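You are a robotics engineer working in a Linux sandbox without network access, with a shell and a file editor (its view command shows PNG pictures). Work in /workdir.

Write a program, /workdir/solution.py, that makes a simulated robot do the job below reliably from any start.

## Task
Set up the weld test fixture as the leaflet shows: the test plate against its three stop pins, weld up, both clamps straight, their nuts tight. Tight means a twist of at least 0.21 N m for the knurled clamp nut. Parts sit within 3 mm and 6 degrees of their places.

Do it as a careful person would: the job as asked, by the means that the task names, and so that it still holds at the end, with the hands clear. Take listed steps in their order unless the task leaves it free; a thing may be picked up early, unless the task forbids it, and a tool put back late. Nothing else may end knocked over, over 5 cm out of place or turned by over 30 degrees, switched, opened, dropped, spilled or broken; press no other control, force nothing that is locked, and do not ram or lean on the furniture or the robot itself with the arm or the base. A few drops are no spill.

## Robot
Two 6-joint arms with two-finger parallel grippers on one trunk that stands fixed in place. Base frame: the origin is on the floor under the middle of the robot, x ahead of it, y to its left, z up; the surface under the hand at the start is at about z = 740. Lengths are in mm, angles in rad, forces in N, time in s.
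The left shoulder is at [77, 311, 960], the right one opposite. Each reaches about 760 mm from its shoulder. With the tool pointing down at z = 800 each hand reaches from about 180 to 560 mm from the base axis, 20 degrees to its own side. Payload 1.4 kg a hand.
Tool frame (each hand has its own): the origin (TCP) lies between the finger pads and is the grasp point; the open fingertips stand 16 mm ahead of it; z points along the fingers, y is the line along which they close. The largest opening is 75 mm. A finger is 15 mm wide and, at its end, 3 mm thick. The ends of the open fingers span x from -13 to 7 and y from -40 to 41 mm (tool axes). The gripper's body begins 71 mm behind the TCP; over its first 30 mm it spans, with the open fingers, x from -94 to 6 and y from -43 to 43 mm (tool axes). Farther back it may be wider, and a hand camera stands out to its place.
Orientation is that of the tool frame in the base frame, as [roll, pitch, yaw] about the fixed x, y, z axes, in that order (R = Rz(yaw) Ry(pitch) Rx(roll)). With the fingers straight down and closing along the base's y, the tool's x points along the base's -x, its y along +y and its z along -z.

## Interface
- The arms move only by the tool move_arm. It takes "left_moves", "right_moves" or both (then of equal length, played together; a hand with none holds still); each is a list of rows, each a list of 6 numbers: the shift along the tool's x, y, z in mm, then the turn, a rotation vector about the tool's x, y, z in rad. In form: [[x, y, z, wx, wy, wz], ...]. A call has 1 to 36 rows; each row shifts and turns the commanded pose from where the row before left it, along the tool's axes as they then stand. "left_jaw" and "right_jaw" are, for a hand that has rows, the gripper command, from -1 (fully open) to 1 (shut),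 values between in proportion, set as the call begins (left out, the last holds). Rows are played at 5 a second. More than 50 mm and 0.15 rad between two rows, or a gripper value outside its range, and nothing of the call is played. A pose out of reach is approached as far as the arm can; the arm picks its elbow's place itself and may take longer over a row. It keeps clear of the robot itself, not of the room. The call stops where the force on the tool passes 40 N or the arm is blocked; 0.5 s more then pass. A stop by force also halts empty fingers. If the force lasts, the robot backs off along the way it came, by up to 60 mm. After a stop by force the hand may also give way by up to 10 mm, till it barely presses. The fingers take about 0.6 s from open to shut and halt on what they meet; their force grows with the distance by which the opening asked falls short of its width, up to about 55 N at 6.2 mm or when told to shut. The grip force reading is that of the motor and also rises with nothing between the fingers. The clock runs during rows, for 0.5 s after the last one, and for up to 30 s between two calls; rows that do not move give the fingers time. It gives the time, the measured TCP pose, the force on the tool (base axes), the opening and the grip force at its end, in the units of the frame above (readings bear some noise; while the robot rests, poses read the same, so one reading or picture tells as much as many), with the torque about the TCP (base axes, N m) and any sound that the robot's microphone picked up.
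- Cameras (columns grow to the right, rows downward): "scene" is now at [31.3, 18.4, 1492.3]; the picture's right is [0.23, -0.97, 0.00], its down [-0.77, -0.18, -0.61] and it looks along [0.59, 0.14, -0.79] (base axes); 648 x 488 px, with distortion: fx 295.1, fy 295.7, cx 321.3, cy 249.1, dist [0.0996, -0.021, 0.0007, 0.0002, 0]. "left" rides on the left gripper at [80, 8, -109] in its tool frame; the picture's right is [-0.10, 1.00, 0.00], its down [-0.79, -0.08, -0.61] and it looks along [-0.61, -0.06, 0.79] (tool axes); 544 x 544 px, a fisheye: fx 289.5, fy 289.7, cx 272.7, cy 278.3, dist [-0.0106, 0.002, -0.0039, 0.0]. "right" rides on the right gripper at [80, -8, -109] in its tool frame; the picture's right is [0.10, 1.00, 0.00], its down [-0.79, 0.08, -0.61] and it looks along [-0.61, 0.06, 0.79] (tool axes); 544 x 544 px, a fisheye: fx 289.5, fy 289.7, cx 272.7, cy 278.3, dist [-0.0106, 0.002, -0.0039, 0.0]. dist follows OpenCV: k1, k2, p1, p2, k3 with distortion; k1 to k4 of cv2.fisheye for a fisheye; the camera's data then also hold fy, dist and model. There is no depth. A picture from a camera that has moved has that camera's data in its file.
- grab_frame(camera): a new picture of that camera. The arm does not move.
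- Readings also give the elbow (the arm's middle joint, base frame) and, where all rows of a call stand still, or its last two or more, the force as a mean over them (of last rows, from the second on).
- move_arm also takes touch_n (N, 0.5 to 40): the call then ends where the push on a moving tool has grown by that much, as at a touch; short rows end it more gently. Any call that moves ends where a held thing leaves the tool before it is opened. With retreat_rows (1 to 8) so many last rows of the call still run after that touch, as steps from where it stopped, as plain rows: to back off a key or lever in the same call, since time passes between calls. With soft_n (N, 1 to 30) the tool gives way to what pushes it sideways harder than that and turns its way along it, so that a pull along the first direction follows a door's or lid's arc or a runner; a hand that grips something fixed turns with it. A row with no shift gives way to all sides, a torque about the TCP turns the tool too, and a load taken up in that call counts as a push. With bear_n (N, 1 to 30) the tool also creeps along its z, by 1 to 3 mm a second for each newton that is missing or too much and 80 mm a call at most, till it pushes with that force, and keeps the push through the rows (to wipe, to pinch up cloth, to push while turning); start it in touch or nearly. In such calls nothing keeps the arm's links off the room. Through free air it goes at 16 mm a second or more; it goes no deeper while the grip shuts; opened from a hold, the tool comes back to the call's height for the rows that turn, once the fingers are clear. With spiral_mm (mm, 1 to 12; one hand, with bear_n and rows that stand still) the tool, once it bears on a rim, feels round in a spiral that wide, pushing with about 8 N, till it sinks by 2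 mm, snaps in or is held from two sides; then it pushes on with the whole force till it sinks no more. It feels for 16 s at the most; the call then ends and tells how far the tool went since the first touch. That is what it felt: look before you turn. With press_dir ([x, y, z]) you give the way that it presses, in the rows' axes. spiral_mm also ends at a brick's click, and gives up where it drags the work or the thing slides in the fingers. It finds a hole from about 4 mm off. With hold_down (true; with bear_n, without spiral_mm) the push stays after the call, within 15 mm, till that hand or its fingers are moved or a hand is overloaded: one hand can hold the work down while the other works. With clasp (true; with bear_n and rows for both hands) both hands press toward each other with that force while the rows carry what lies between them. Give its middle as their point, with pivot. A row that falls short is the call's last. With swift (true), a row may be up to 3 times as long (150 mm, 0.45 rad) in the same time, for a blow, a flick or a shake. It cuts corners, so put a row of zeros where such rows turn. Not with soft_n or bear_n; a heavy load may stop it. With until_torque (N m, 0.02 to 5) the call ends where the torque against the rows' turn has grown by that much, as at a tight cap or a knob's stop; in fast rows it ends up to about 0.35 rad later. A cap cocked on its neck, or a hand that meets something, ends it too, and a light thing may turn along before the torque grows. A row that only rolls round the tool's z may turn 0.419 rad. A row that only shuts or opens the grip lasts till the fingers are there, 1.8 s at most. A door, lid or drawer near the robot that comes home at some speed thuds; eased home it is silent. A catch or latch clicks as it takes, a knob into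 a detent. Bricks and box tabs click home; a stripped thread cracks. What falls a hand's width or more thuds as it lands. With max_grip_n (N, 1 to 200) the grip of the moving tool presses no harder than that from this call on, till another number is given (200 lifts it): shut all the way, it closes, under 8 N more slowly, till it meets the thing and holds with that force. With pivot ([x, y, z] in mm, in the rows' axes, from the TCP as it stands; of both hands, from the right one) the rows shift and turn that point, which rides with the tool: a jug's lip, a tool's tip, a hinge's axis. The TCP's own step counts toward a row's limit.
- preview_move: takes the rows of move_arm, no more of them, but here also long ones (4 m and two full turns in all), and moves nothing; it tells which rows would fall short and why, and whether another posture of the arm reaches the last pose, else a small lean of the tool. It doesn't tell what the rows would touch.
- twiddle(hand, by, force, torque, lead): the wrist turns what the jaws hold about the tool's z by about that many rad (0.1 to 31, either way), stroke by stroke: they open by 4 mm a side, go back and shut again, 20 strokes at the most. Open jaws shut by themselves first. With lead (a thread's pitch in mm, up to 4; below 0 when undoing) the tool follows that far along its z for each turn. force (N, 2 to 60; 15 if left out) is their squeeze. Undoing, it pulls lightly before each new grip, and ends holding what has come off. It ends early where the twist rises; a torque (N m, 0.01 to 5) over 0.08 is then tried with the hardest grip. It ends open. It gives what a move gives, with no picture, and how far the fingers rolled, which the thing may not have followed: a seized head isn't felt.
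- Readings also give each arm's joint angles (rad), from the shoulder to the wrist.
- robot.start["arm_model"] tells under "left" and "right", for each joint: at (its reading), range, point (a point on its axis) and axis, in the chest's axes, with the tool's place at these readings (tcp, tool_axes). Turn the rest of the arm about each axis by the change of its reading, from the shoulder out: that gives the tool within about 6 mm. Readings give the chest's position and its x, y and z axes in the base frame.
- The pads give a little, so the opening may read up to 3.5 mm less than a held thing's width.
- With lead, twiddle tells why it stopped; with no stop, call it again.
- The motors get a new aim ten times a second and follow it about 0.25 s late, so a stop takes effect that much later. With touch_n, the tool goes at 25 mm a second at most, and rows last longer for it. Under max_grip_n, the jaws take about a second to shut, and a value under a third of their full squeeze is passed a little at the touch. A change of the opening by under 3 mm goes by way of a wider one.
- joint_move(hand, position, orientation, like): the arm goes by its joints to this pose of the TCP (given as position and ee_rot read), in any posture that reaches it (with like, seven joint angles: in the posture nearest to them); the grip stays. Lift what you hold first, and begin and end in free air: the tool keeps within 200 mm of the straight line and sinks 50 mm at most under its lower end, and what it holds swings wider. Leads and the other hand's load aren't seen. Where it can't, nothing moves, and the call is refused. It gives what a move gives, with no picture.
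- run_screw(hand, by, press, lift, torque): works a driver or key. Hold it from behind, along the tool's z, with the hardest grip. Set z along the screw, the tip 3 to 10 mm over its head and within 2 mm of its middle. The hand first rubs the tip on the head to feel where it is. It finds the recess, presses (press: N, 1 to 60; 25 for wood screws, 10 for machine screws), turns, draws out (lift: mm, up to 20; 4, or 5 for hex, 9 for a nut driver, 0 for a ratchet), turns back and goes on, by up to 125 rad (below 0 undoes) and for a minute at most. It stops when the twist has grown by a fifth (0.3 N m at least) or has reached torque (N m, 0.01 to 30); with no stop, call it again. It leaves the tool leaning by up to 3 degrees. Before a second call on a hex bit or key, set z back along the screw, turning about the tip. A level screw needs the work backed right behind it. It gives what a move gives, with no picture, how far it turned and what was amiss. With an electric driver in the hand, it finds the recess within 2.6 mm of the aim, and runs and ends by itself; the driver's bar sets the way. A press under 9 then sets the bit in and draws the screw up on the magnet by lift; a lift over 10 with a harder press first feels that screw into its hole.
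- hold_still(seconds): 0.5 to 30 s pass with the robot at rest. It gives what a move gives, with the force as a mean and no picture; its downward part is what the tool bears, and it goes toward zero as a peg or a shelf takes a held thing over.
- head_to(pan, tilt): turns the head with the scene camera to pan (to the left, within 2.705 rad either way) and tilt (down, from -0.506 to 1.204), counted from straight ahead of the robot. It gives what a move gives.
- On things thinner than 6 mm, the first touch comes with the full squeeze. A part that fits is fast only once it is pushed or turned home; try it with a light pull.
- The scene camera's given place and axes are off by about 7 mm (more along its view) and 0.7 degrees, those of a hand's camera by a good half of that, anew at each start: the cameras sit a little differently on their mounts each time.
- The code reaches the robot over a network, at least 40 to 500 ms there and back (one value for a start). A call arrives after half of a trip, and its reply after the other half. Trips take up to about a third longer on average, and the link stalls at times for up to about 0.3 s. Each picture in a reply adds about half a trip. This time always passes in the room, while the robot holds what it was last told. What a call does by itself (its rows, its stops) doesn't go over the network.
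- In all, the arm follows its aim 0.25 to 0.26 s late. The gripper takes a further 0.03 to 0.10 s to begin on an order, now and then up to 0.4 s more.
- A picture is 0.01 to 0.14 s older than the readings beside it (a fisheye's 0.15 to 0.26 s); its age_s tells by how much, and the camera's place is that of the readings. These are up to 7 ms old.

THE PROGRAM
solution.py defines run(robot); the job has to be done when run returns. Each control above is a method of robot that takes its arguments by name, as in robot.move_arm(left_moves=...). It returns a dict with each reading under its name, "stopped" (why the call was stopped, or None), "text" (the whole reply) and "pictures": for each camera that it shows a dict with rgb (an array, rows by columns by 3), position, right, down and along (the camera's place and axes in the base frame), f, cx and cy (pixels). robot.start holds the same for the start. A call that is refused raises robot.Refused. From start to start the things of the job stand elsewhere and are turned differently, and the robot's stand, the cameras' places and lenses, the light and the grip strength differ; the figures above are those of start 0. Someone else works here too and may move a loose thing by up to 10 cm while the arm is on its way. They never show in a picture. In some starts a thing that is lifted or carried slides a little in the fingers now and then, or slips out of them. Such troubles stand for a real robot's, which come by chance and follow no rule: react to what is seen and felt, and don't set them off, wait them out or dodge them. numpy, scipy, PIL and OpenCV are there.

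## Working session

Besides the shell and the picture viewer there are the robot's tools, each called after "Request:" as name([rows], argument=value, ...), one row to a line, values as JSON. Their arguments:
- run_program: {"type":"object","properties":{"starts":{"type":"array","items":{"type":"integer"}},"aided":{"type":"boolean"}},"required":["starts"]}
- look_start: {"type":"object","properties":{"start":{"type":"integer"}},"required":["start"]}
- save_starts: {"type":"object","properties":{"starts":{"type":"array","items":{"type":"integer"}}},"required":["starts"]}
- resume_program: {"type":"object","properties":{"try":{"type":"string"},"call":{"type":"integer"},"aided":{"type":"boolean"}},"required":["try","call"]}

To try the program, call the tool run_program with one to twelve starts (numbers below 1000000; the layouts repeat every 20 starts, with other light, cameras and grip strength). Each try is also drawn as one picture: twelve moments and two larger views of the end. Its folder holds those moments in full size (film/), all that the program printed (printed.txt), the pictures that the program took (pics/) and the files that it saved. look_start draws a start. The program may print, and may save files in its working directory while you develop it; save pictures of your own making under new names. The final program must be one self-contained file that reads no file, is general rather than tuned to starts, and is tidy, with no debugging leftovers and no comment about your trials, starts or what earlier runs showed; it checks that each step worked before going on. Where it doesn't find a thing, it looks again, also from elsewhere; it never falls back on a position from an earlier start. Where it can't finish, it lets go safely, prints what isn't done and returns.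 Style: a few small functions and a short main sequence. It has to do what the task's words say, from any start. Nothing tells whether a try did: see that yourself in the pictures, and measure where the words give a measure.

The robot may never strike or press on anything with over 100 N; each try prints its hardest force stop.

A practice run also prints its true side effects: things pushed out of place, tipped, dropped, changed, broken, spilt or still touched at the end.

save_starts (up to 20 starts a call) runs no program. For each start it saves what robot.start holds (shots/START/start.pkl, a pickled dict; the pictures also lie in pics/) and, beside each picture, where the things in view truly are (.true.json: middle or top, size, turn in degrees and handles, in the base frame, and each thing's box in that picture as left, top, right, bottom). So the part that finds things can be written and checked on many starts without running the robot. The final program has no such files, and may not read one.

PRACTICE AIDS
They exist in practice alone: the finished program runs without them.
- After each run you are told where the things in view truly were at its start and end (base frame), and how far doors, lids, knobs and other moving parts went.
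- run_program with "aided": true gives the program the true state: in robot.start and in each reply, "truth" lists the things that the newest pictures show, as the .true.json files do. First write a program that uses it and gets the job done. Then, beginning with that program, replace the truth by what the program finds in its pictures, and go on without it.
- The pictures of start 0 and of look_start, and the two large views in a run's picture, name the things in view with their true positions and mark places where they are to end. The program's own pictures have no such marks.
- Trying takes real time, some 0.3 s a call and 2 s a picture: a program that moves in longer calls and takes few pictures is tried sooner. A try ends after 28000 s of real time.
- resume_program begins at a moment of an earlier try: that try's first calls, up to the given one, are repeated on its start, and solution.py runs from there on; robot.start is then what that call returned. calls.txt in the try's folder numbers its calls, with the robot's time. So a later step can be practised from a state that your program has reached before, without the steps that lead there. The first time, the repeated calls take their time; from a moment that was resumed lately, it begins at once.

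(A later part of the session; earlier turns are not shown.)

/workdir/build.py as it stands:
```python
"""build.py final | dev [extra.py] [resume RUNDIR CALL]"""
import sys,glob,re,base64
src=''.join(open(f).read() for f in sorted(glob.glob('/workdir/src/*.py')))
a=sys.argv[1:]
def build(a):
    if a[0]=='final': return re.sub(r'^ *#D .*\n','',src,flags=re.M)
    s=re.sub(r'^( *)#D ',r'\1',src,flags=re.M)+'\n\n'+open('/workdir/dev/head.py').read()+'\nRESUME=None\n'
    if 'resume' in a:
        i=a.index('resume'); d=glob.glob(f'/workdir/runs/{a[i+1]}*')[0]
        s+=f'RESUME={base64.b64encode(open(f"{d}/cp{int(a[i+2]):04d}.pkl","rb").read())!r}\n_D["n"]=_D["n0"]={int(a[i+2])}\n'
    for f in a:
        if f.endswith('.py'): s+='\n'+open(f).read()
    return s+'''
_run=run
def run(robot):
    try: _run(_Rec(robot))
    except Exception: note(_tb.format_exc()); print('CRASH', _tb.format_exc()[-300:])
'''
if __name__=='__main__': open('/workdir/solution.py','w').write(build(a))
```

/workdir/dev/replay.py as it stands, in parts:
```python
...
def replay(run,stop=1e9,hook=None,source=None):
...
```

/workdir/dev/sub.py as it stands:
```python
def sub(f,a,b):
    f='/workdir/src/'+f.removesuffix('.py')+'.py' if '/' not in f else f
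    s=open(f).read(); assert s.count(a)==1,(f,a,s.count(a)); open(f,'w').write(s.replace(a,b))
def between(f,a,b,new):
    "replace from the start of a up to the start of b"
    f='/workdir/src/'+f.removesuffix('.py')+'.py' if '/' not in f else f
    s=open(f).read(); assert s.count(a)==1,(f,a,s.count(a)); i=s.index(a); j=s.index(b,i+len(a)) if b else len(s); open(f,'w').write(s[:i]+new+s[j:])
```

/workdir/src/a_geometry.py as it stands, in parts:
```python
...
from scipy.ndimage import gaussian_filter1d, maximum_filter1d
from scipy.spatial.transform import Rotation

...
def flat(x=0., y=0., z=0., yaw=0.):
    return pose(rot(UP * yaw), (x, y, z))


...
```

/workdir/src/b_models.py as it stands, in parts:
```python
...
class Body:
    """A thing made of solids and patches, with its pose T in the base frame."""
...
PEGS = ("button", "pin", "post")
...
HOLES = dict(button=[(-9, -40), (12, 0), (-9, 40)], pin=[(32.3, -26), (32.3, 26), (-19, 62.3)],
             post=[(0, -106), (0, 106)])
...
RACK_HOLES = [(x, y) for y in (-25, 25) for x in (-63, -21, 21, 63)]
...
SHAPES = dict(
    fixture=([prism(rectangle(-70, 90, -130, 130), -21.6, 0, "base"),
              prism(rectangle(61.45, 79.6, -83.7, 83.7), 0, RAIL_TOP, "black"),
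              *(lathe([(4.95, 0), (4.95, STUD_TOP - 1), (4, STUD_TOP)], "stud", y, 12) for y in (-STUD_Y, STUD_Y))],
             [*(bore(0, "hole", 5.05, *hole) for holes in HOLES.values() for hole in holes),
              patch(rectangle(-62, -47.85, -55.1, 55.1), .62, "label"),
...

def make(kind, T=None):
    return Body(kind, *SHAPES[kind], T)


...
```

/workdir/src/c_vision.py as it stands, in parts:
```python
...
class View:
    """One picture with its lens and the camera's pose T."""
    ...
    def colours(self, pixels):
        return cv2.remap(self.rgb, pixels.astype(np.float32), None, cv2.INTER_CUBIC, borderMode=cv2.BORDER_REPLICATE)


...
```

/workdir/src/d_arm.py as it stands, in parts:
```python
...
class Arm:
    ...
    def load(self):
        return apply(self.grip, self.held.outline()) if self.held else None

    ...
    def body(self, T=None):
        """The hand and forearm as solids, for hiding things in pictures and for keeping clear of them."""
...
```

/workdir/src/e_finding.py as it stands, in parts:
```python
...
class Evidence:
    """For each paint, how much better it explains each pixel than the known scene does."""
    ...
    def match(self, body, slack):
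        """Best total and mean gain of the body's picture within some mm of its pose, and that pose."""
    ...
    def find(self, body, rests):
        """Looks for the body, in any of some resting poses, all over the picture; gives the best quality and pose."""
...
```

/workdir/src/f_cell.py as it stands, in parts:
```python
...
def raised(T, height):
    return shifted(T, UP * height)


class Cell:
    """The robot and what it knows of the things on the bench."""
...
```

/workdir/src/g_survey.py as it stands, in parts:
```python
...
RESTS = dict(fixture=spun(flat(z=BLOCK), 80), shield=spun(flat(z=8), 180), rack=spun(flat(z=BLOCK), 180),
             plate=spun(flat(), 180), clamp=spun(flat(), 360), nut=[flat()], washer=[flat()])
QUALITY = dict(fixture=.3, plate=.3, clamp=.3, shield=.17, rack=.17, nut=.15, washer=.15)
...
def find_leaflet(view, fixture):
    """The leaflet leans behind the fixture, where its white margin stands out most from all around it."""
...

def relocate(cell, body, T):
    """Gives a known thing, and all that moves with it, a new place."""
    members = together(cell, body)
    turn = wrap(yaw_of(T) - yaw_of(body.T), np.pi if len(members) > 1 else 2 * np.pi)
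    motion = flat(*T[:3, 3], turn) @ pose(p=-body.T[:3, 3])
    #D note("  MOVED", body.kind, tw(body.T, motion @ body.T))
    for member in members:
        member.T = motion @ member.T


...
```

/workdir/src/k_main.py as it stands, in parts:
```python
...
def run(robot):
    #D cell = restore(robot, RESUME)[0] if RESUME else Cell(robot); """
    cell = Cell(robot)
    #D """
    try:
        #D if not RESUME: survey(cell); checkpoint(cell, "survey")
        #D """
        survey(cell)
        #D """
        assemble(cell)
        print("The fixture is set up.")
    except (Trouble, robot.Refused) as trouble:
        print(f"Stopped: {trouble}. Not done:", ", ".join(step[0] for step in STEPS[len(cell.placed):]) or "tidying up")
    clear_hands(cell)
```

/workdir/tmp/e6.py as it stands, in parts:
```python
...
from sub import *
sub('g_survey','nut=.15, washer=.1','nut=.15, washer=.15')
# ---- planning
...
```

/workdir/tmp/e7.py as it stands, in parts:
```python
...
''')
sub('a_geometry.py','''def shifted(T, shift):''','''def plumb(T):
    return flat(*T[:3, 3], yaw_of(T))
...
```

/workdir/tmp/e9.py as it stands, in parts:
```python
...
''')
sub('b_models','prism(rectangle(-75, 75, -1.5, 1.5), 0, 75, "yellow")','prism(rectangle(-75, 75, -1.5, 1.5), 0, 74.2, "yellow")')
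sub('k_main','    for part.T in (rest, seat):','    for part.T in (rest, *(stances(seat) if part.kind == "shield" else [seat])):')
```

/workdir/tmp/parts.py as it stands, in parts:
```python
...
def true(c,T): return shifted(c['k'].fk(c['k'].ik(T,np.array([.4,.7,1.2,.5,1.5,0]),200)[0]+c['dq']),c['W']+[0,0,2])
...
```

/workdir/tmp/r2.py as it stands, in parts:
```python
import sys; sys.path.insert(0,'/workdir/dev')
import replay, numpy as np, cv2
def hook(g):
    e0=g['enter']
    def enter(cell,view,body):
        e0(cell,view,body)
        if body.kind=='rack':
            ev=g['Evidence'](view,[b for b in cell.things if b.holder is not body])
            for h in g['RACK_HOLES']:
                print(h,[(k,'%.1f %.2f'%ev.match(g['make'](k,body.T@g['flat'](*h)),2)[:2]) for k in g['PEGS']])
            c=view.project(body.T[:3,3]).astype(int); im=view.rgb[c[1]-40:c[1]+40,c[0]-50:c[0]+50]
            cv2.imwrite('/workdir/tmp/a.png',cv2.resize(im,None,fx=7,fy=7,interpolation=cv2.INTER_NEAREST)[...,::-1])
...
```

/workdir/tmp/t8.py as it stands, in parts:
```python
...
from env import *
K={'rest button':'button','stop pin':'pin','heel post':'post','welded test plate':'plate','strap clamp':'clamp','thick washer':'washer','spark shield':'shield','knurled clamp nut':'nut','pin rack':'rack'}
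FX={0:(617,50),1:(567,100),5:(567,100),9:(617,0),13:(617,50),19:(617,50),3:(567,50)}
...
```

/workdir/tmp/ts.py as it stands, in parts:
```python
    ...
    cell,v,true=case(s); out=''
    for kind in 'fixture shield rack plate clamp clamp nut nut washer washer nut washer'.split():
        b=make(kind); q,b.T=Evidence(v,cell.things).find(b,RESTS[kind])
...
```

View /workdir/tmp/a.png

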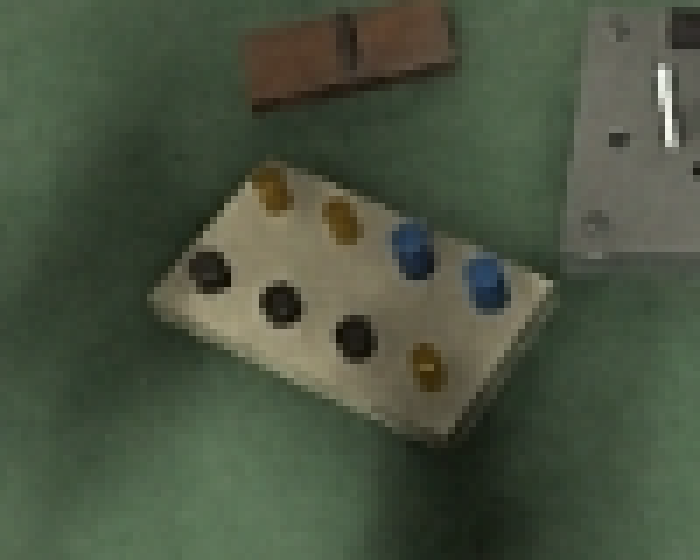

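```bash
cd /workdir && export OMP_NUM_THREADS=1 OPENBLAS_NUM_THREADS=1 && cat > tmp/e3.py <<'EOF'
import sys; sys.path.insert(0,'/workdir/dev')
from sub import *
between('g_survey','def enter(','def relocate(','''def find_pegs(view, scene, rack):
    """Shares out the rack's holes among the pegs that the fixture takes, as best fits their colours."""
    evidence, kinds = Evidence(view, scene), [kind for kind in PEGS for _ in HOLES[kind]]
    places = [rack.T @ flat(*hole) for hole in RACK_HOLES]
    gains = [[evidence.match(make(kind, T), 2)[1] for kind in kinds] for T in places]
    return [make(kinds[k], T, rack) for T, k in zip(places, linear_sum_assignment(gains, maximize=True)[1])]


def enter(cell, view, body):
    """Enters a newly found thing among the known ones, and with it what stands behind, under or in it."""
    cell.things.append(body)
    if body.kind == "fixture":
        cell.things.append(find_leaflet(view, body))
    if body.kind == "shield":
        body.holder = make("stand", raised(body.T, 14))
        cell.things.append(body.holder)
    if body.kind == "rack":
        cell.things += find_pegs(view, cell.things, body)


''')
sub('b_models','''def make(kind, T=None):
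    return Body(kind, *SHAPES[kind], T)''','''def make(kind, T=None, holder=None):
    return Body(kind, *SHAPES[kind], T, holder)''')
sub('a_geometry','from scipy.spatial.transform','from scipy.optimize import linear_sum_assignment\nfrom scipy.spatial.transform')
EOF
python3 tmp/e3.py; grep -n "class Body" -A 14 src/b_models.py; ls shots | tr '\n' ' '; ls dev; grep -l "start.pkl" dev/*.py tmp/*.py
```

```text
100:class Body:
101-    """A thing made of solids and patches, with its pose T in the base frame."""
102-
103-    def __init__(self, kind, solids, patches=(), T=None):
104-        self.kind, self.solids, self.patches, self.T = kind, list(solids), list(patches), T
105-        self.holder = None  # the rack or stand that it sits in
106-        self.last_rest = None  # where it was picked up
107-
108-    @property
109-    def middle(self):
110-        return apply(self.T, self.solids[0].middle)
111-
112-    def outline(self):
113-        return np.vstack([s.points[::len(s.points) // 25 + 1] for s in self.solids])
114-
0 1 10 1000 1001 1002 1003 1004 1005 1006 1007 1008 1009 1010 1011 1012 1013 1014 1015 1016 1017 1018 1019 1020 1021 1022 1023 1024 1025 1026 1027 1028 1029 1030 1031 1032 1033 1034 1035 1036 1037 1038 1039 11 12 13 14 15 16 17 18 19 2 3 4 5 6 7 8 9 arm0.py
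base.py
cases.py
drop.py
ds.py
env.py
fake.py
fp.py
harvest.py
harvest2.py
harvest3.py
head.py
mont.py
pics.py
replay.py
rp2.py
shield_only.py
sight.py
sub.py
dev/cases.py
dev/fake.py
tmp/fing.py
tmp/g.py
tmp/kin.py
tmp/pal.py
tmp/tfind.py
tmp/ts.py
```

```bash
cd /workdir && cat > tmp/e4.py <<'EOF'
import sys; sys.path.insert(0,'/workdir/dev')
from sub import *
sub('b_models','patches=(), T=None):','patches=(), T=None, holder=None):')
sub('b_models','self.holder = None  #','self.holder = holder  #')
sub('k_main','except (Trouble, robot.Refused) as trouble:\n        print(f"Stopped','except Exception as trouble:  # whatever it is, the hands must still let go safely\n        print(f"Stopped')
EOF
python3 tmp/e4.py; cat dev/fake.py; cat tmp/tfind.py; cat dev/env.py; ls shots/1000 shots/1000/pics
```

```text
"""A kinematic stand-in robot that renders the models; only for catching code errors before a real try."""
import sys,pickle,json,copy,time
sys.path.insert(0,'/workdir'); import build
st=int(sys.argv[1]); exec(build.build(['dev']+sys.argv[2:])); _D.update(replay=True,logname='/workdir/tmp/fake.log')
src=open('/workdir/tmp/pal.py').read(); exec(src[src.index('KIND='):src.index("if __name__")])
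FX={0:(611,43),2:(560,-10),9:(620,-10),13:(602,52)}
class Fake:
    class Refused(Exception): pass
    def __init__(s):
        s.start=pickle.load(open(f'/workdir/shots/{st}/start.pkl','rb')); s.A={k:Arm(s,k) for k in ('left','right')}; s.B=truth_bodies(st)+[make('leaflet',flat(FX[st][0]+190,0,740)),make('fixture',flat(*FX[st],762))]
    def reply(s):
        r=dict(stopped=None,text='',pictures={},time=0)
        for k,a in s.A.items(): r.update({k+'_position':a.T[:3,3].tolist(),k+'_ee_rot':Rotation.from_matrix(a.T[:3,:3]).as_euler('xyz'),k+'_ft_force':[0,0,0.],k+'_ft_torque':[0,0,0.5],k+'_grip_width':a.opening})
        return r
    def head_to(s,**k): return s.reply()
    hold_still=head_to
    def snap(s,b):
        for kind,place,*_ in STEPS:
            seat=s.B[-1].T@place
            if b and kind==b.kind and norm(seat[:3,3]-b.T[:3,3])<20: b.T=seat if kind!='clamp' else seat@flat(yaw=.045)
    def move_arm(s,**k):
        for side,a in s.A.items():
            if side+'_jaw' in k:
                w=(1-k[side+'_jaw'])*37.5; s.snap(a.held); a.held=None; a.opening=w
                for b in s.B:
                    if b.kind=='shield' and w==0 and norm(b.T[:3,3]-a.T[:3,3])<120 and a.T[2,3]>790 and a.T[1,3]<-150: b.T=a.T@inv(pinching(SHIELD_GRIP,0,np.arccos(-a.T[2,2])))
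                    if b.kind in WIDTH and WIDTH[b.kind]>w and b.solids[0].distance(apply(inv(b.T)@a.T,PINCH))<0: a.held=b; a.grip=inv(a.T)@b.T; a.opening=WIDTH[b.kind]
            for r in k.get(side+'_moves',[]):
                assert norm(r[:3])<=50 and norm(r[3:])<=.15; a.T=nudged(a.T,np.array(r))
            if a.held: a.held.T=a.T@a.grip
        return s.reply()
    def grab_frame(s,camera):
        p=dict(s.start['pictures'][camera]); v=View(p)
        if camera!='scene':
            v.T=s.A[camera].T@s.A[camera].mount; p.update(position=v.T[:3,3],right=v.T[:3,0],down=v.T[:3,1],along=v.T[:3,2])
        h,w=v.rgb.shape[:2]; px=np.stack(np.mgrid[:h,:w][::-1],-1).reshape(-1,2); H=[a.body() for a in s.A.values()]
        for b in H: b.kind='h'
        p['rgb']=cv2.GaussianBlur(PALETTE[cast(v.eye,v.rays(px),s.B+H)[1]].reshape(h,w,3),(0,0),.7).astype(np.uint8)
        return dict(pictures={camera:p})
_run(Fake())
import sys,pickle,time,json,glob
for f in sorted(glob.glob((sys.argv[1])+'/[a-g]_*.py')): exec(open(f).read())
np.set_printoptions(suppress=True,precision=1,linewidth=170)
for st in map(int,sys.argv[2:]):
    d=pickle.load(open(f'shots/{st}/start.pkl','rb')); r=type('r',(),dict(start=d)); cell=Cell(r)
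    v=View(d['pictures']['scene']); v.hands=[a.body() for a in cell.arms]; tr=json.load(open(f'shots/{st}/pics/000_scene.true.json'))['things']
    t0=time.time(); s=''
    for kind in 'fixture shield rack plate clamp clamp nut nut washer washer clamp nut washer'.split():
        b=make(kind); q,b.T=Evidence(v,cell.things).find(b,RESTS[kind])
        if b.T is None: s+=f' {kind[:1]} -'; continue
        e=min([np.hypot(*(b.T[:2,3]-t['centre'][:2])) for t in tr if t['name'].endswith(kind)] or [-1])
        s+=f' {kind[:1]}{q*100:.0f}'+(f'/{e:.0f}' if e>=0 else '')
        if q>QUALITY.get(kind,.15): enter(cell,v,b)
        if kind=='rack': s+=' '+''.join(p.kind[1] for p in cell.things[-8:])
    print(st,s,'%.0fs'%(time.time()-t0))
"""from env import * : current dev build as globals; cp(run,call) restores a cell"""
import sys,glob,base64,os; sys.path.insert(0,'/workdir'); sys.path.insert(0,'/workdir/dev')
import build as _b
G={'__name__':'sol'}; exec(_b.build(['dev']),G); G['_D'].update(replay=True,log=sys.stdout)
globals().update({k:v for k,v in G.items() if not k.startswith('__')})
def cps(run): return sorted(glob.glob(f'/workdir/runs/{run}/cp*.pkl'))
def cp(run,i=-1): return restore(None,base64.b64encode(open(cps(run)[i],'rb').read()))[0]
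shots/1000:
pics
start.pkl

shots/1000/pics:
000_left.json
000_left.png
000_left.true.json
000_right.json
000_right.png
000_right.true.json
000_scene.json
000_scene.png
000_scene.true.json
```

Request:
save_starts(starts=[1040,1041,1042,1043,1044,1045,1046,1047,1048,1049,1050,1051,1052,1053,1054,1055,1056,1057,1058,1059])

```text
shots/1040: start.pkl, pics/000_scene.true.json, pics/000_right.true.json, pics/000_left.true.json
shots/1041: start.pkl, pics/000_scene.true.json, pics/000_right.true.json, pics/000_left.true.json
shots/1042: start.pkl, pics/000_scene.true.json, pics/000_right.true.json, pics/000_left.true.json
shots/1043: start.pkl, pics/000_scene.true.json, pics/000_right.true.json, pics/000_left.true.json
shots/1044: start.pkl, pics/000_scene.true.json, pics/000_right.true.json, pics/000_left.true.json
shots/1045: start.pkl, pics/000_scene.true.json, pics/000_right.true.json, pics/000_left.true.json
shots/1046: start.pkl, pics/000_scene.true.json, pics/000_right.true.json, pics/000_left.true.json
shots/1047: start.pkl, pics/000_scene.true.json, pics/000_right.true.json, pics/000_left.true.json
shots/1048: start.pkl, pics/000_scene.true.json, pics/000_right.true.json, pics/000_left.true.json
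shots/1049: start.pkl, pics/000_scene.true.json, pics/000_right.true.json, pics/000_left.true.json
shots/1050: start.pkl, pics/000_scene.true.json, pics/000_right.true.json, pics/000_left.true.json
shots/1051: start.pkl, pics/000_scene.true.json, pics/000_right.true.json, pics/000_left.true.json
shots/1052: start.pkl, pics/000_scene.true.json, pics/000_right.true.json, pics/000_left.true.json
shots/1053: start.pkl, pics/000_scene.true.json, pics/000_right.true.json, pics/000_left.true.json
shots/1054: start.pkl, pics/000_scene.true.json, pics/000_right.true.json, pics/000_left.true.json
shots/1055: start.pkl, pics/000_scene.true.json, pics/000_right.true.json, pics/000_left.true.json
shots/1056: start.pkl, pics/000_scene.true.json, pics/000_right.true.json, pics/000_left.true.json
shots/1057: start.pkl, pics/000_scene.true.json, pics/000_right.true.json, pics/000_left.true.json
shots/1058: start.pkl, pics/000_scene.true.json, pics/000_right.true.json, pics/000_left.true.json
shots/1059: start.pkl, pics/000_scene.true.json, pics/000_right.true.json, pics/000_left.true.json
```

Request:
save_starts(starts=[1060,1061,1062,1063,1064,1065,1066,1067,1068,1069,1070,1071,1072,1073,1074,1075,1076,1077,1078,1079])

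```text
shots/1060: start.pkl, pics/000_scene.true.json, pics/000_right.true.json, pics/000_left.true.json
shots/1061: start.pkl, pics/000_scene.true.json, pics/000_right.true.json, pics/000_left.true.json
shots/1062: start.pkl, pics/000_scene.true.json, pics/000_right.true.json, pics/000_left.true.json
shots/1063: start.pkl, pics/000_scene.true.json, pics/000_right.true.json, pics/000_left.true.json
shots/1064: start.pkl, pics/000_scene.true.json, pics/000_right.true.json, pics/000_left.true.json
shots/1065: start.pkl, pics/000_scene.true.json, pics/000_right.true.json, pics/000_left.true.json
shots/1066: start.pkl, pics/000_scene.true.json, pics/000_right.true.json, pics/000_left.true.json
shots/1067: start.pkl, pics/000_scene.true.json, pics/000_right.true.json, pics/000_left.true.json
shots/1068: start.pkl, pics/000_scene.true.json, pics/000_right.true.json, pics/000_left.true.json
shots/1069: start.pkl, pics/000_scene.true.json, pics/000_right.true.json, pics/000_left.true.json
shots/1070: start.pkl, pics/000_scene.true.json, pics/000_right.true.json, pics/000_left.true.json
shots/1071: start.pkl, pics/000_scene.true.json, pics/000_right.true.json, pics/000_left.true.json
shots/1072: start.pkl, pics/000_scene.true.json, pics/000_right.true.json, pics/000_left.true.json
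shots/1073: start.pkl, pics/000_scene.true.json, pics/000_right.true.json, pics/000_left.true.json
shots/1074: start.pkl, pics/000_scene.true.json, pics/000_right.true.json, pics/000_left.true.json
shots/1075: start.pkl, pics/000_scene.true.json, pics/000_right.true.json, pics/000_left.true.json
shots/1076: start.pkl, pics/000_scene.true.json, pics/000_right.true.json, pics/000_left.true.json
shots/1077: start.pkl, pics/000_scene.true.json, pics/000_right.true.json, pics/000_left.true.json
shots/1078: start.pkl, pics/000_scene.true.json, pics/000_right.true.json, pics/000_left.true.json
shots/1079: start.pkl, pics/000_scene.true.json, pics/000_right.true.json, pics/000_left.true.json
```

```bash
cd /workdir && export OMP_NUM_THREADS=1 OPENBLAS_NUM_THREADS=1 && cat > tmp/tf2.py <<'EOF'
import sys,pickle,time,json,glob
sts=list(map(int,sys.argv[1:])); sys.argv=['x']; sys.path.insert(0,'/workdir')
import build; exec(build.build(['final']))
NAME=dict(button='rest button',pin='stop pin',post='heel post',rack='pin rack')
for st in sts:
    d=pickle.load(open(f'shots/{st}/start.pkl','rb')); r=type('r',(),dict(start=d)); cell=Cell(r)
    v=View(d['pictures']['scene']); v.hands=[a.body() for a in cell.arms]; tr=json.load(open(f'shots/{st}/pics/000_scene.true.json'))['things']
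    s=''; flag=''
    def err(b): return min([np.hypot(*(b.T[:2,3]-t['centre'][:2])) for t in tr if t['name'].endswith(NAME.get(b.kind,b.kind))] or [-1])
    for i,kind in enumerate('fixture shield rack plate clamp clamp nut nut washer washer nut washer'.split()):
        b=make(kind); q,b.T=Evidence(v,cell.things,grounds=['bench']).find(b,RESTS[kind])
        s+=f' {kind[:1]}{q*100:.0f}'
        if i>=10:
            if q>.7*QUALITY[kind]: flag+=f' FALSE {kind} {b.T[:2,3].round()}'
            continue
        if q<QUALITY[kind]: flag+=f' MISS {kind}'; continue
        if err(b)>24: flag+=f' WRONG {kind} {err(b):.0f} {b.T[:2,3].round()}'
        enter(cell,v,b)
        if kind=='rack' and max(map(err,cell.things[-8:]))>24: flag+=' PEGS %.0f'%max(map(err,cell.things[-8:]))
    if flag: print(st,s,flag,flush=True)
EOF
time python3 tmp/tf2.py $(seq 1000 1079)
```

```text
< truncated: earlier output is in /tmp/bash_jobs.1000/c8d20afeb896/stdout >
SE nut [ 273. -480.] FALSE washer [ 263. -474.]
1028  f68 s41 r0 p0 c67 c60 n33 n28 w34 w30 n19 w27  MISS rack MISS plate FALSE nut [340. 149.] FALSE washer [329. 145.]
1029  f69 s38 r29 p85 c54 c52 n40 n41 w18 w8 n0 w8  MISS washer
1030  f68 s0 r34 p72 c57 c0 n6 n6 w48 w4 n6 w4  MISS shield MISS clamp MISS nut MISS nut MISS washer
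1031  f63 s0 r39 p82 c61 c60 n42 n0 w0 w0 n0 w0  MISS shield MISS nut MISS washer MISS washer
1032  f61 s0 r26 p0 c63 c0 n40 n5 w32 w15 n5 w6  MISS shield MISS plate MISS clamp MISS nut WRONG washer 270 [ 256. -509.]
1034  f51 s32 r13 p0 c57 c54 n39 n39 w24 w24 n17 w21  MISS rack MISS plate WRONG washer 537 [348. 166.] FALSE nut [257. 159.] FALSE washer [ 578. -353.]
1035  f54 s0 r17 p0 c61 c61 n0 n0 w31 w12 n0 w12  MISS shield MISS rack MISS plate MISS nut MISS nut MISS washer FALSE washer [438. 186.]
1036  f73 s0 r39 p81 c74 c0 n34 n9 w14 w14 n9 w14  MISS shield MISS clamp MISS nut MISS washer MISS washer FALSE washer [ 384. -330.]
1037  f65 s0 r35 p75 c57 c27 n51 n9 w6 w6 n9 w6  MISS shield MISS clamp MISS nut MISS washer MISS washer
1038  f26 s0 r27 p7 c55 c0 n19 n19 w19 w17 n15 w17  MISS fixture MISS shield MISS plate MISS clamp WRONG nut 433 [638. -26.] WRONG nut 519 [637.  69.] WRONG washer 435 [521. 117.] WRONG washer 277 [523. -42.] FALSE nut [638.  18.] FALSE washer [561. -43.]
1040  f58 s36 r43 p67 c60 c58 n29 n16 w23 w9 n0 w9  MISS washer
1041  f58 s0 r35 p61 c52 c0 n36 n6 w27 w16 n2 w19  MISS shield MISS clamp MISS nut WRONG washer 124 [ 385. -101.] FALSE washer [301. -99.]
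1042  f44 s0 r44 p0 c65 c0 n40 n14 w17 w0 n5 w0  MISS shield PEGS 38 MISS plate MISS clamp MISS nut WRONG washer 67 [ 459. -250.] MISS washer
1043  f70 s40 r33 p77 c65 c64 n50 n46 w38 w39 n0 w0  WRONG plate 24 [680. 354.]
1045  f58 s37 r18 p0 c58 c50 n37 n33 w23 w17 n0 w0  MISS plate
1047  f70 s0 r40 p79 c55 c0 n38 n0 w36 w7 n0 w7  MISS shield MISS clamp MISS nut MISS washer
1048  f54 s35 r29 p0 c59 c54 n27 n28 w33 w19 n0 w0  MISS plate
1049  f69 s39 r35 p77 c62 c57 n52 n50 w27 w23 n0 w0  PEGS 24 WRONG plate 25 [673. 289.]
1050  f53 s0 r32 p63 c57 c0 n13 n13 w36 w6 n13 w6  MISS shield MISS clamp MISS nut MISS nut MISS washer FALSE nut [ 256. -502.]
1052  f69 s37 r37 p76 c60 c59 n52 n43 w42 w9 n0 w9  MISS washer
1054  f55 s39 r15 p0 c58 c57 n45 n38 w20 w20 n17 w19  MISS rack MISS plate FALSE nut [256. 176.] FALSE washer [375. 219.]
1055  f69 s0 r39 p71 c68 c57 n39 n0 w54 w0 n0 w0  MISS shield MISS nut MISS washer
1056  f72 s0 r39 p77 c68 c0 n2 n2 w34 w4 n1 w4  MISS shield MISS clamp MISS nut MISS nut MISS washer
1057  f68 s0 r34 p72 c68 c0 n51 n8 w7 w7 n8 w7  MISS shield MISS clamp MISS nut MISS washer MISS washer
1058  f32 s0 r27 p0 c58 c0 n1 n1 w0 w0 n1 w0  MISS shield MISS plate MISS clamp MISS nut MISS nut MISS washer MISS washer
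1061  f50 s37 r23 p0 c54 c55 n17 n10 w26 w20 n3 w0  MISS plate MISS nut WRONG washer 105 [ 504. -294.]
1062  f31 s0 r37 p0 c70 c0 n31 n0 w15 w15 n0 w15  MISS shield PEGS 52 MISS plate MISS clamp MISS nut MISS washer MISS washer FALSE washer [ 483. -316.]
1065  f60 s39 r30 p0 c65 c60 n40 n37 w31 w21 n9 w0  PEGS 61 MISS plate
1066  f41 s0 r35 p78 c59 c0 n11 n11 w50 w11 n11 w11  MISS shield MISS clamp MISS nut MISS nut MISS washer FALSE nut [ 299. -175.] FALSE washer [ 297. -185.]
1067  f61 s0 r42 p67 c39 c0 n45 n14 w10 w10 n14 w10  MISS shield PEGS 29 WRONG plate 30 [621. 197.] MISS clamp MISS nut MISS washer MISS washer FALSE nut [ 436. -326.]
1068  f65 s0 r29 p87 c53 c0 n36 n13 w41 w0 n13 w0  MISS shield PEGS 26 WRONG plate 26 [590. 333.] MISS clamp MISS nut MISS washer FALSE nut [ 421. -242.]
1069  f62 s0 r34 p76 c59 c0 n29 n0 w0 w0 n0 w0  MISS shield MISS clamp MISS nut MISS washer MISS washer
1070  f65 s0 r41 p68 c58 c0 n14 n14 w48 w16 n14 w13  MISS shield MISS clamp MISS nut MISS nut WRONG washer 286 [ 242. -516.] FALSE nut [ 386. -320.] FALSE washer [ 391. -330.]
1071  f57 s0 r30 p0 c53 c0 n3 n3 w0 w0 n3 w0  MISS shield MISS plate MISS clamp MISS nut MISS nut MISS washer MISS washer
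Still running in the background as job /tmp/bash_jobs.1000/c8d20afeb896 (pid 18491).
```

```bash
cd /workdir && kill -- -$(cat /tmp/bash_jobs.1000/c8d20afeb896/pid) 2>/dev/null; cat > tmp/tf3.py <<'EOF'
import glob,re,numpy as np,collections
Q=collections.defaultdict(list)
for f in sorted(glob.glob('runs/0[234]*_start*/log.txt')):
    L=open(f).read().split('CHECKPOINT survey')[0].splitlines()
    fs=[l for l in L if ' find ' in l]
    if len(fs)>10: print(f,len(fs),[ (l.split()[0],l.split()[2],max([float(x) for x in re.findall(r"'(-?[\d.]+)'",l)] or [0])) for l in fs[10:]])
    for l in fs[:10]:
        Q[l.split()[2]].append((max([float(x) for x in re.findall(r"'(-?[\d.]+)'",l)] or [0]),f.split('/')[1].split('start')[1]))
for k,v in Q.items(): print(k,len(v),'median',np.median([a for a,_ in v]),sorted(set(v))[:6])
EOF
python3 tmp/tf3.py
```

```text
runs/020_start65/log.txt 11 [('57', 'washer', 0.22)]
runs/020_start67/log.txt 11 [('57', 'washer', 0.19)]
runs/020_start78/log.txt 13 [('57', 'nut', 0), ('59', 'nut', 0), ('63', 'nut', 0.52)]
runs/021_start90/log.txt 16 [('57', 'nut', 0), ('59', 'nut', 0), ('62', 'nut', 0), ('65', 'nut', 0.02), ('68', 'nut', 0), ('71', 'nut', 0.18)]
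runs/021_start95/log.txt 11 [('58', 'washer', 0.15)]
runs/021_start97/log.txt 11 [('56', 'washer', 0.17)]
runs/021_start98/log.txt 13 [('56', 'nut', 0), ('58', 'nut', 0), ('62', 'nut', 0.41)]
runs/022_start82/log.txt 11 [('58', 'washer', 0.22)]
runs/022_start90/log.txt 16 [('57', 'nut', 0), ('59', 'nut', 0.05), ('62', 'nut', 0), ('65', 'nut', 0.02), ('68', 'nut', 0), ('71', 'nut', 0.18)]
runs/022_start97/log.txt 11 [('56', 'washer', 0.17)]
runs/022_start98/log.txt 13 [('56', 'nut', 0), ('58', 'nut', 0), ('62', 'nut', 0.37)]
runs/023_start90/log.txt 13 [('57', 'nut', 0), ('59', 'nut', 0), ('62', 'nut', 0.21)]
runs/024_start101/log.txt 11 [('57', 'washer', 0.16)]
runs/025_start117/log.txt 11 [('57', 'washer', 0.16)]
runs/025_start118/log.txt 13 [('57', 'nut', 0.1), ('59', 'nut', 0), ('63', 'nut', 0.46)]
runs/039_start136/log.txt 12 [('58', 'nut', 0.13), ('60', 'nut', 0.32)]
runs/039_start141/log.txt 11 [('58', 'washer', 0.3)]
runs/039_start143/log.txt 11 [('59', 'washer', 0.25)]
runs/040_start138/log.txt 11 [('57', 'nut', 0.27)]
runs/040_start157/log.txt 17 [('57', 'washer', 0.24), ('57', 'washer', 0.11), ('59', 'washer', 0.15), ('62', 'washer', 0), ('65', 'washer', 0.04), ('68', 'washer', 0.04), ('71', 'washer', 0.25)]
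fixture 95 median 0.64 [(0.44, '145'), (0.52, '148'), (0.52, '39'), (0.53, '101'), (0.53, '110'), (0.55, '141')]
shield 95 median 0.39 [(0.18, '90'), (0.19, '90'), (0.25, '148'), (0.26, '64'), (0.27, '101'), (0.27, '111')]
rack 95 median 0.36 [(0.24, '64'), (0.26, '148'), (0.27, '79'), (0.28, '119'), (0.28, '153'), (0.28, '65')]
plate 98 median 0.76 [(0.37, '134'), (0.54, '134'), (0.58, '65'), (0.64, '156'), (0.66, '103'), (0.66, '90')]
clamp 190 median 0.6 [(0.39, '101'), (0.44, '67'), (0.45, '101'), (0.45, '67'), (0.47, '148'), (0.49, '90')]
nut 190 median 0.405 [(0, '118'), (0, '78'), (0, '98'), (0.06, '90'), (0.09, '90'), (0.11, '138')]
washer 190 median 0.29 [(0.08, '67'), (0.1, '157'), (0.1, '65'), (0.11, '141'), (0.12, '143'), (0.12, '97')]
```

```bash
cd /workdir && export OMP_NUM_THREADS=1 OPENBLAS_NUM_THREADS=1 && cat > tmp/r3.py <<'EOF'
import sys; sys.path.insert(0,'/workdir/dev'); sys.path.insert(0,'/workdir'); sys.argv=['x']
import replay, build
S=build.build(['dev'])
for r in ('040_start137','040_start148'):
    g=replay.replay(r,58,None,S); c=g['frames']['run']['cell']
    print([(b.kind,b.T[:2,3].round().tolist()) for b in c.things if b.holder and b.kind!='shield'])
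EOF
python3 tmp/r3.py; sed -i 's/^        print(f"Stopped: {trouble}. Not done:"/        #D note("STOPPED", _tb.format_exc())\n&/' src/k_main.py; python3 build.py final && tail -32 solution.py && wc solution.py && grep -n "#D\|note(" solution.py; awk 'length>140' solution.py | wc -l
```

```text
[('post', [467.0, 158.0]), ('post', [485.0, 195.0]), ('pin', [504.0, 233.0]), ('pin', [523.0, 271.0]), ('pin', [422.0, 180.0]), ('button', [441.0, 217.0]), ('button', [459.0, 255.0]), ('button', [478.0, 293.0])]
[('post', [453.0, 185.0]), ('post', [461.0, 226.0]), ('pin', [469.0, 267.0]), ('pin', [477.0, 309.0]), ('pin', [404.0, 195.0]), ('button', [412.0, 236.0]), ('button', [420.0, 277.0]), ('button', [428.0, 318.0])]

ATTEMPTS = 7
STEPS = [*((kind, flat(*hole), set_round, check_round) for kind in PEGS for hole in HOLES[kind]),
         ("plate", flat(0, 0, 14, np.pi / 2), set_plate, seat_plate),
         *(("clamp", flat(0, side * STUD_Y, 26, -side * np.pi / 2), set_clamp, straighten) for side in (1, -1)),
         *(("washer", flat(0, side * STUD_Y, 38), set_round, check_round) for side in (1, -1)),
         *(("nut", flat(0, side * STUD_Y, 46), set_round, tighten) for side in (1, -1)),
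         ("shield", flat(SLOT_X, 0, 0, np.pi / 2), set_shield, seat_shield)]


def assemble(cell):
    for step in STEPS:
        do_step(cell, *step)
    for stand, home in cell.displaced.items():
        turn_back(cell, stand, home)


def clear_hands(cell):
    for action in (free_hands, lambda c: c.park(c.right), lambda c: c.park(c.left)) * 2:
        with contextlib.suppress(Trouble, cell.robot.Refused):
            action(cell)


def run(robot):
    cell = Cell(robot)
    try:
        survey(cell)
        assemble(cell)
        print("The fixture is set up.")
    except Exception as trouble:  # whatever it is, the hands must still let go safely
        print(f"Stopped: {trouble}. Not done:", ", ".join(step[0] for step in STEPS[len(cell.placed):]) or "tidying up")
    clear_hands(cell)
  2075  13425 104513 solution.py
0
```

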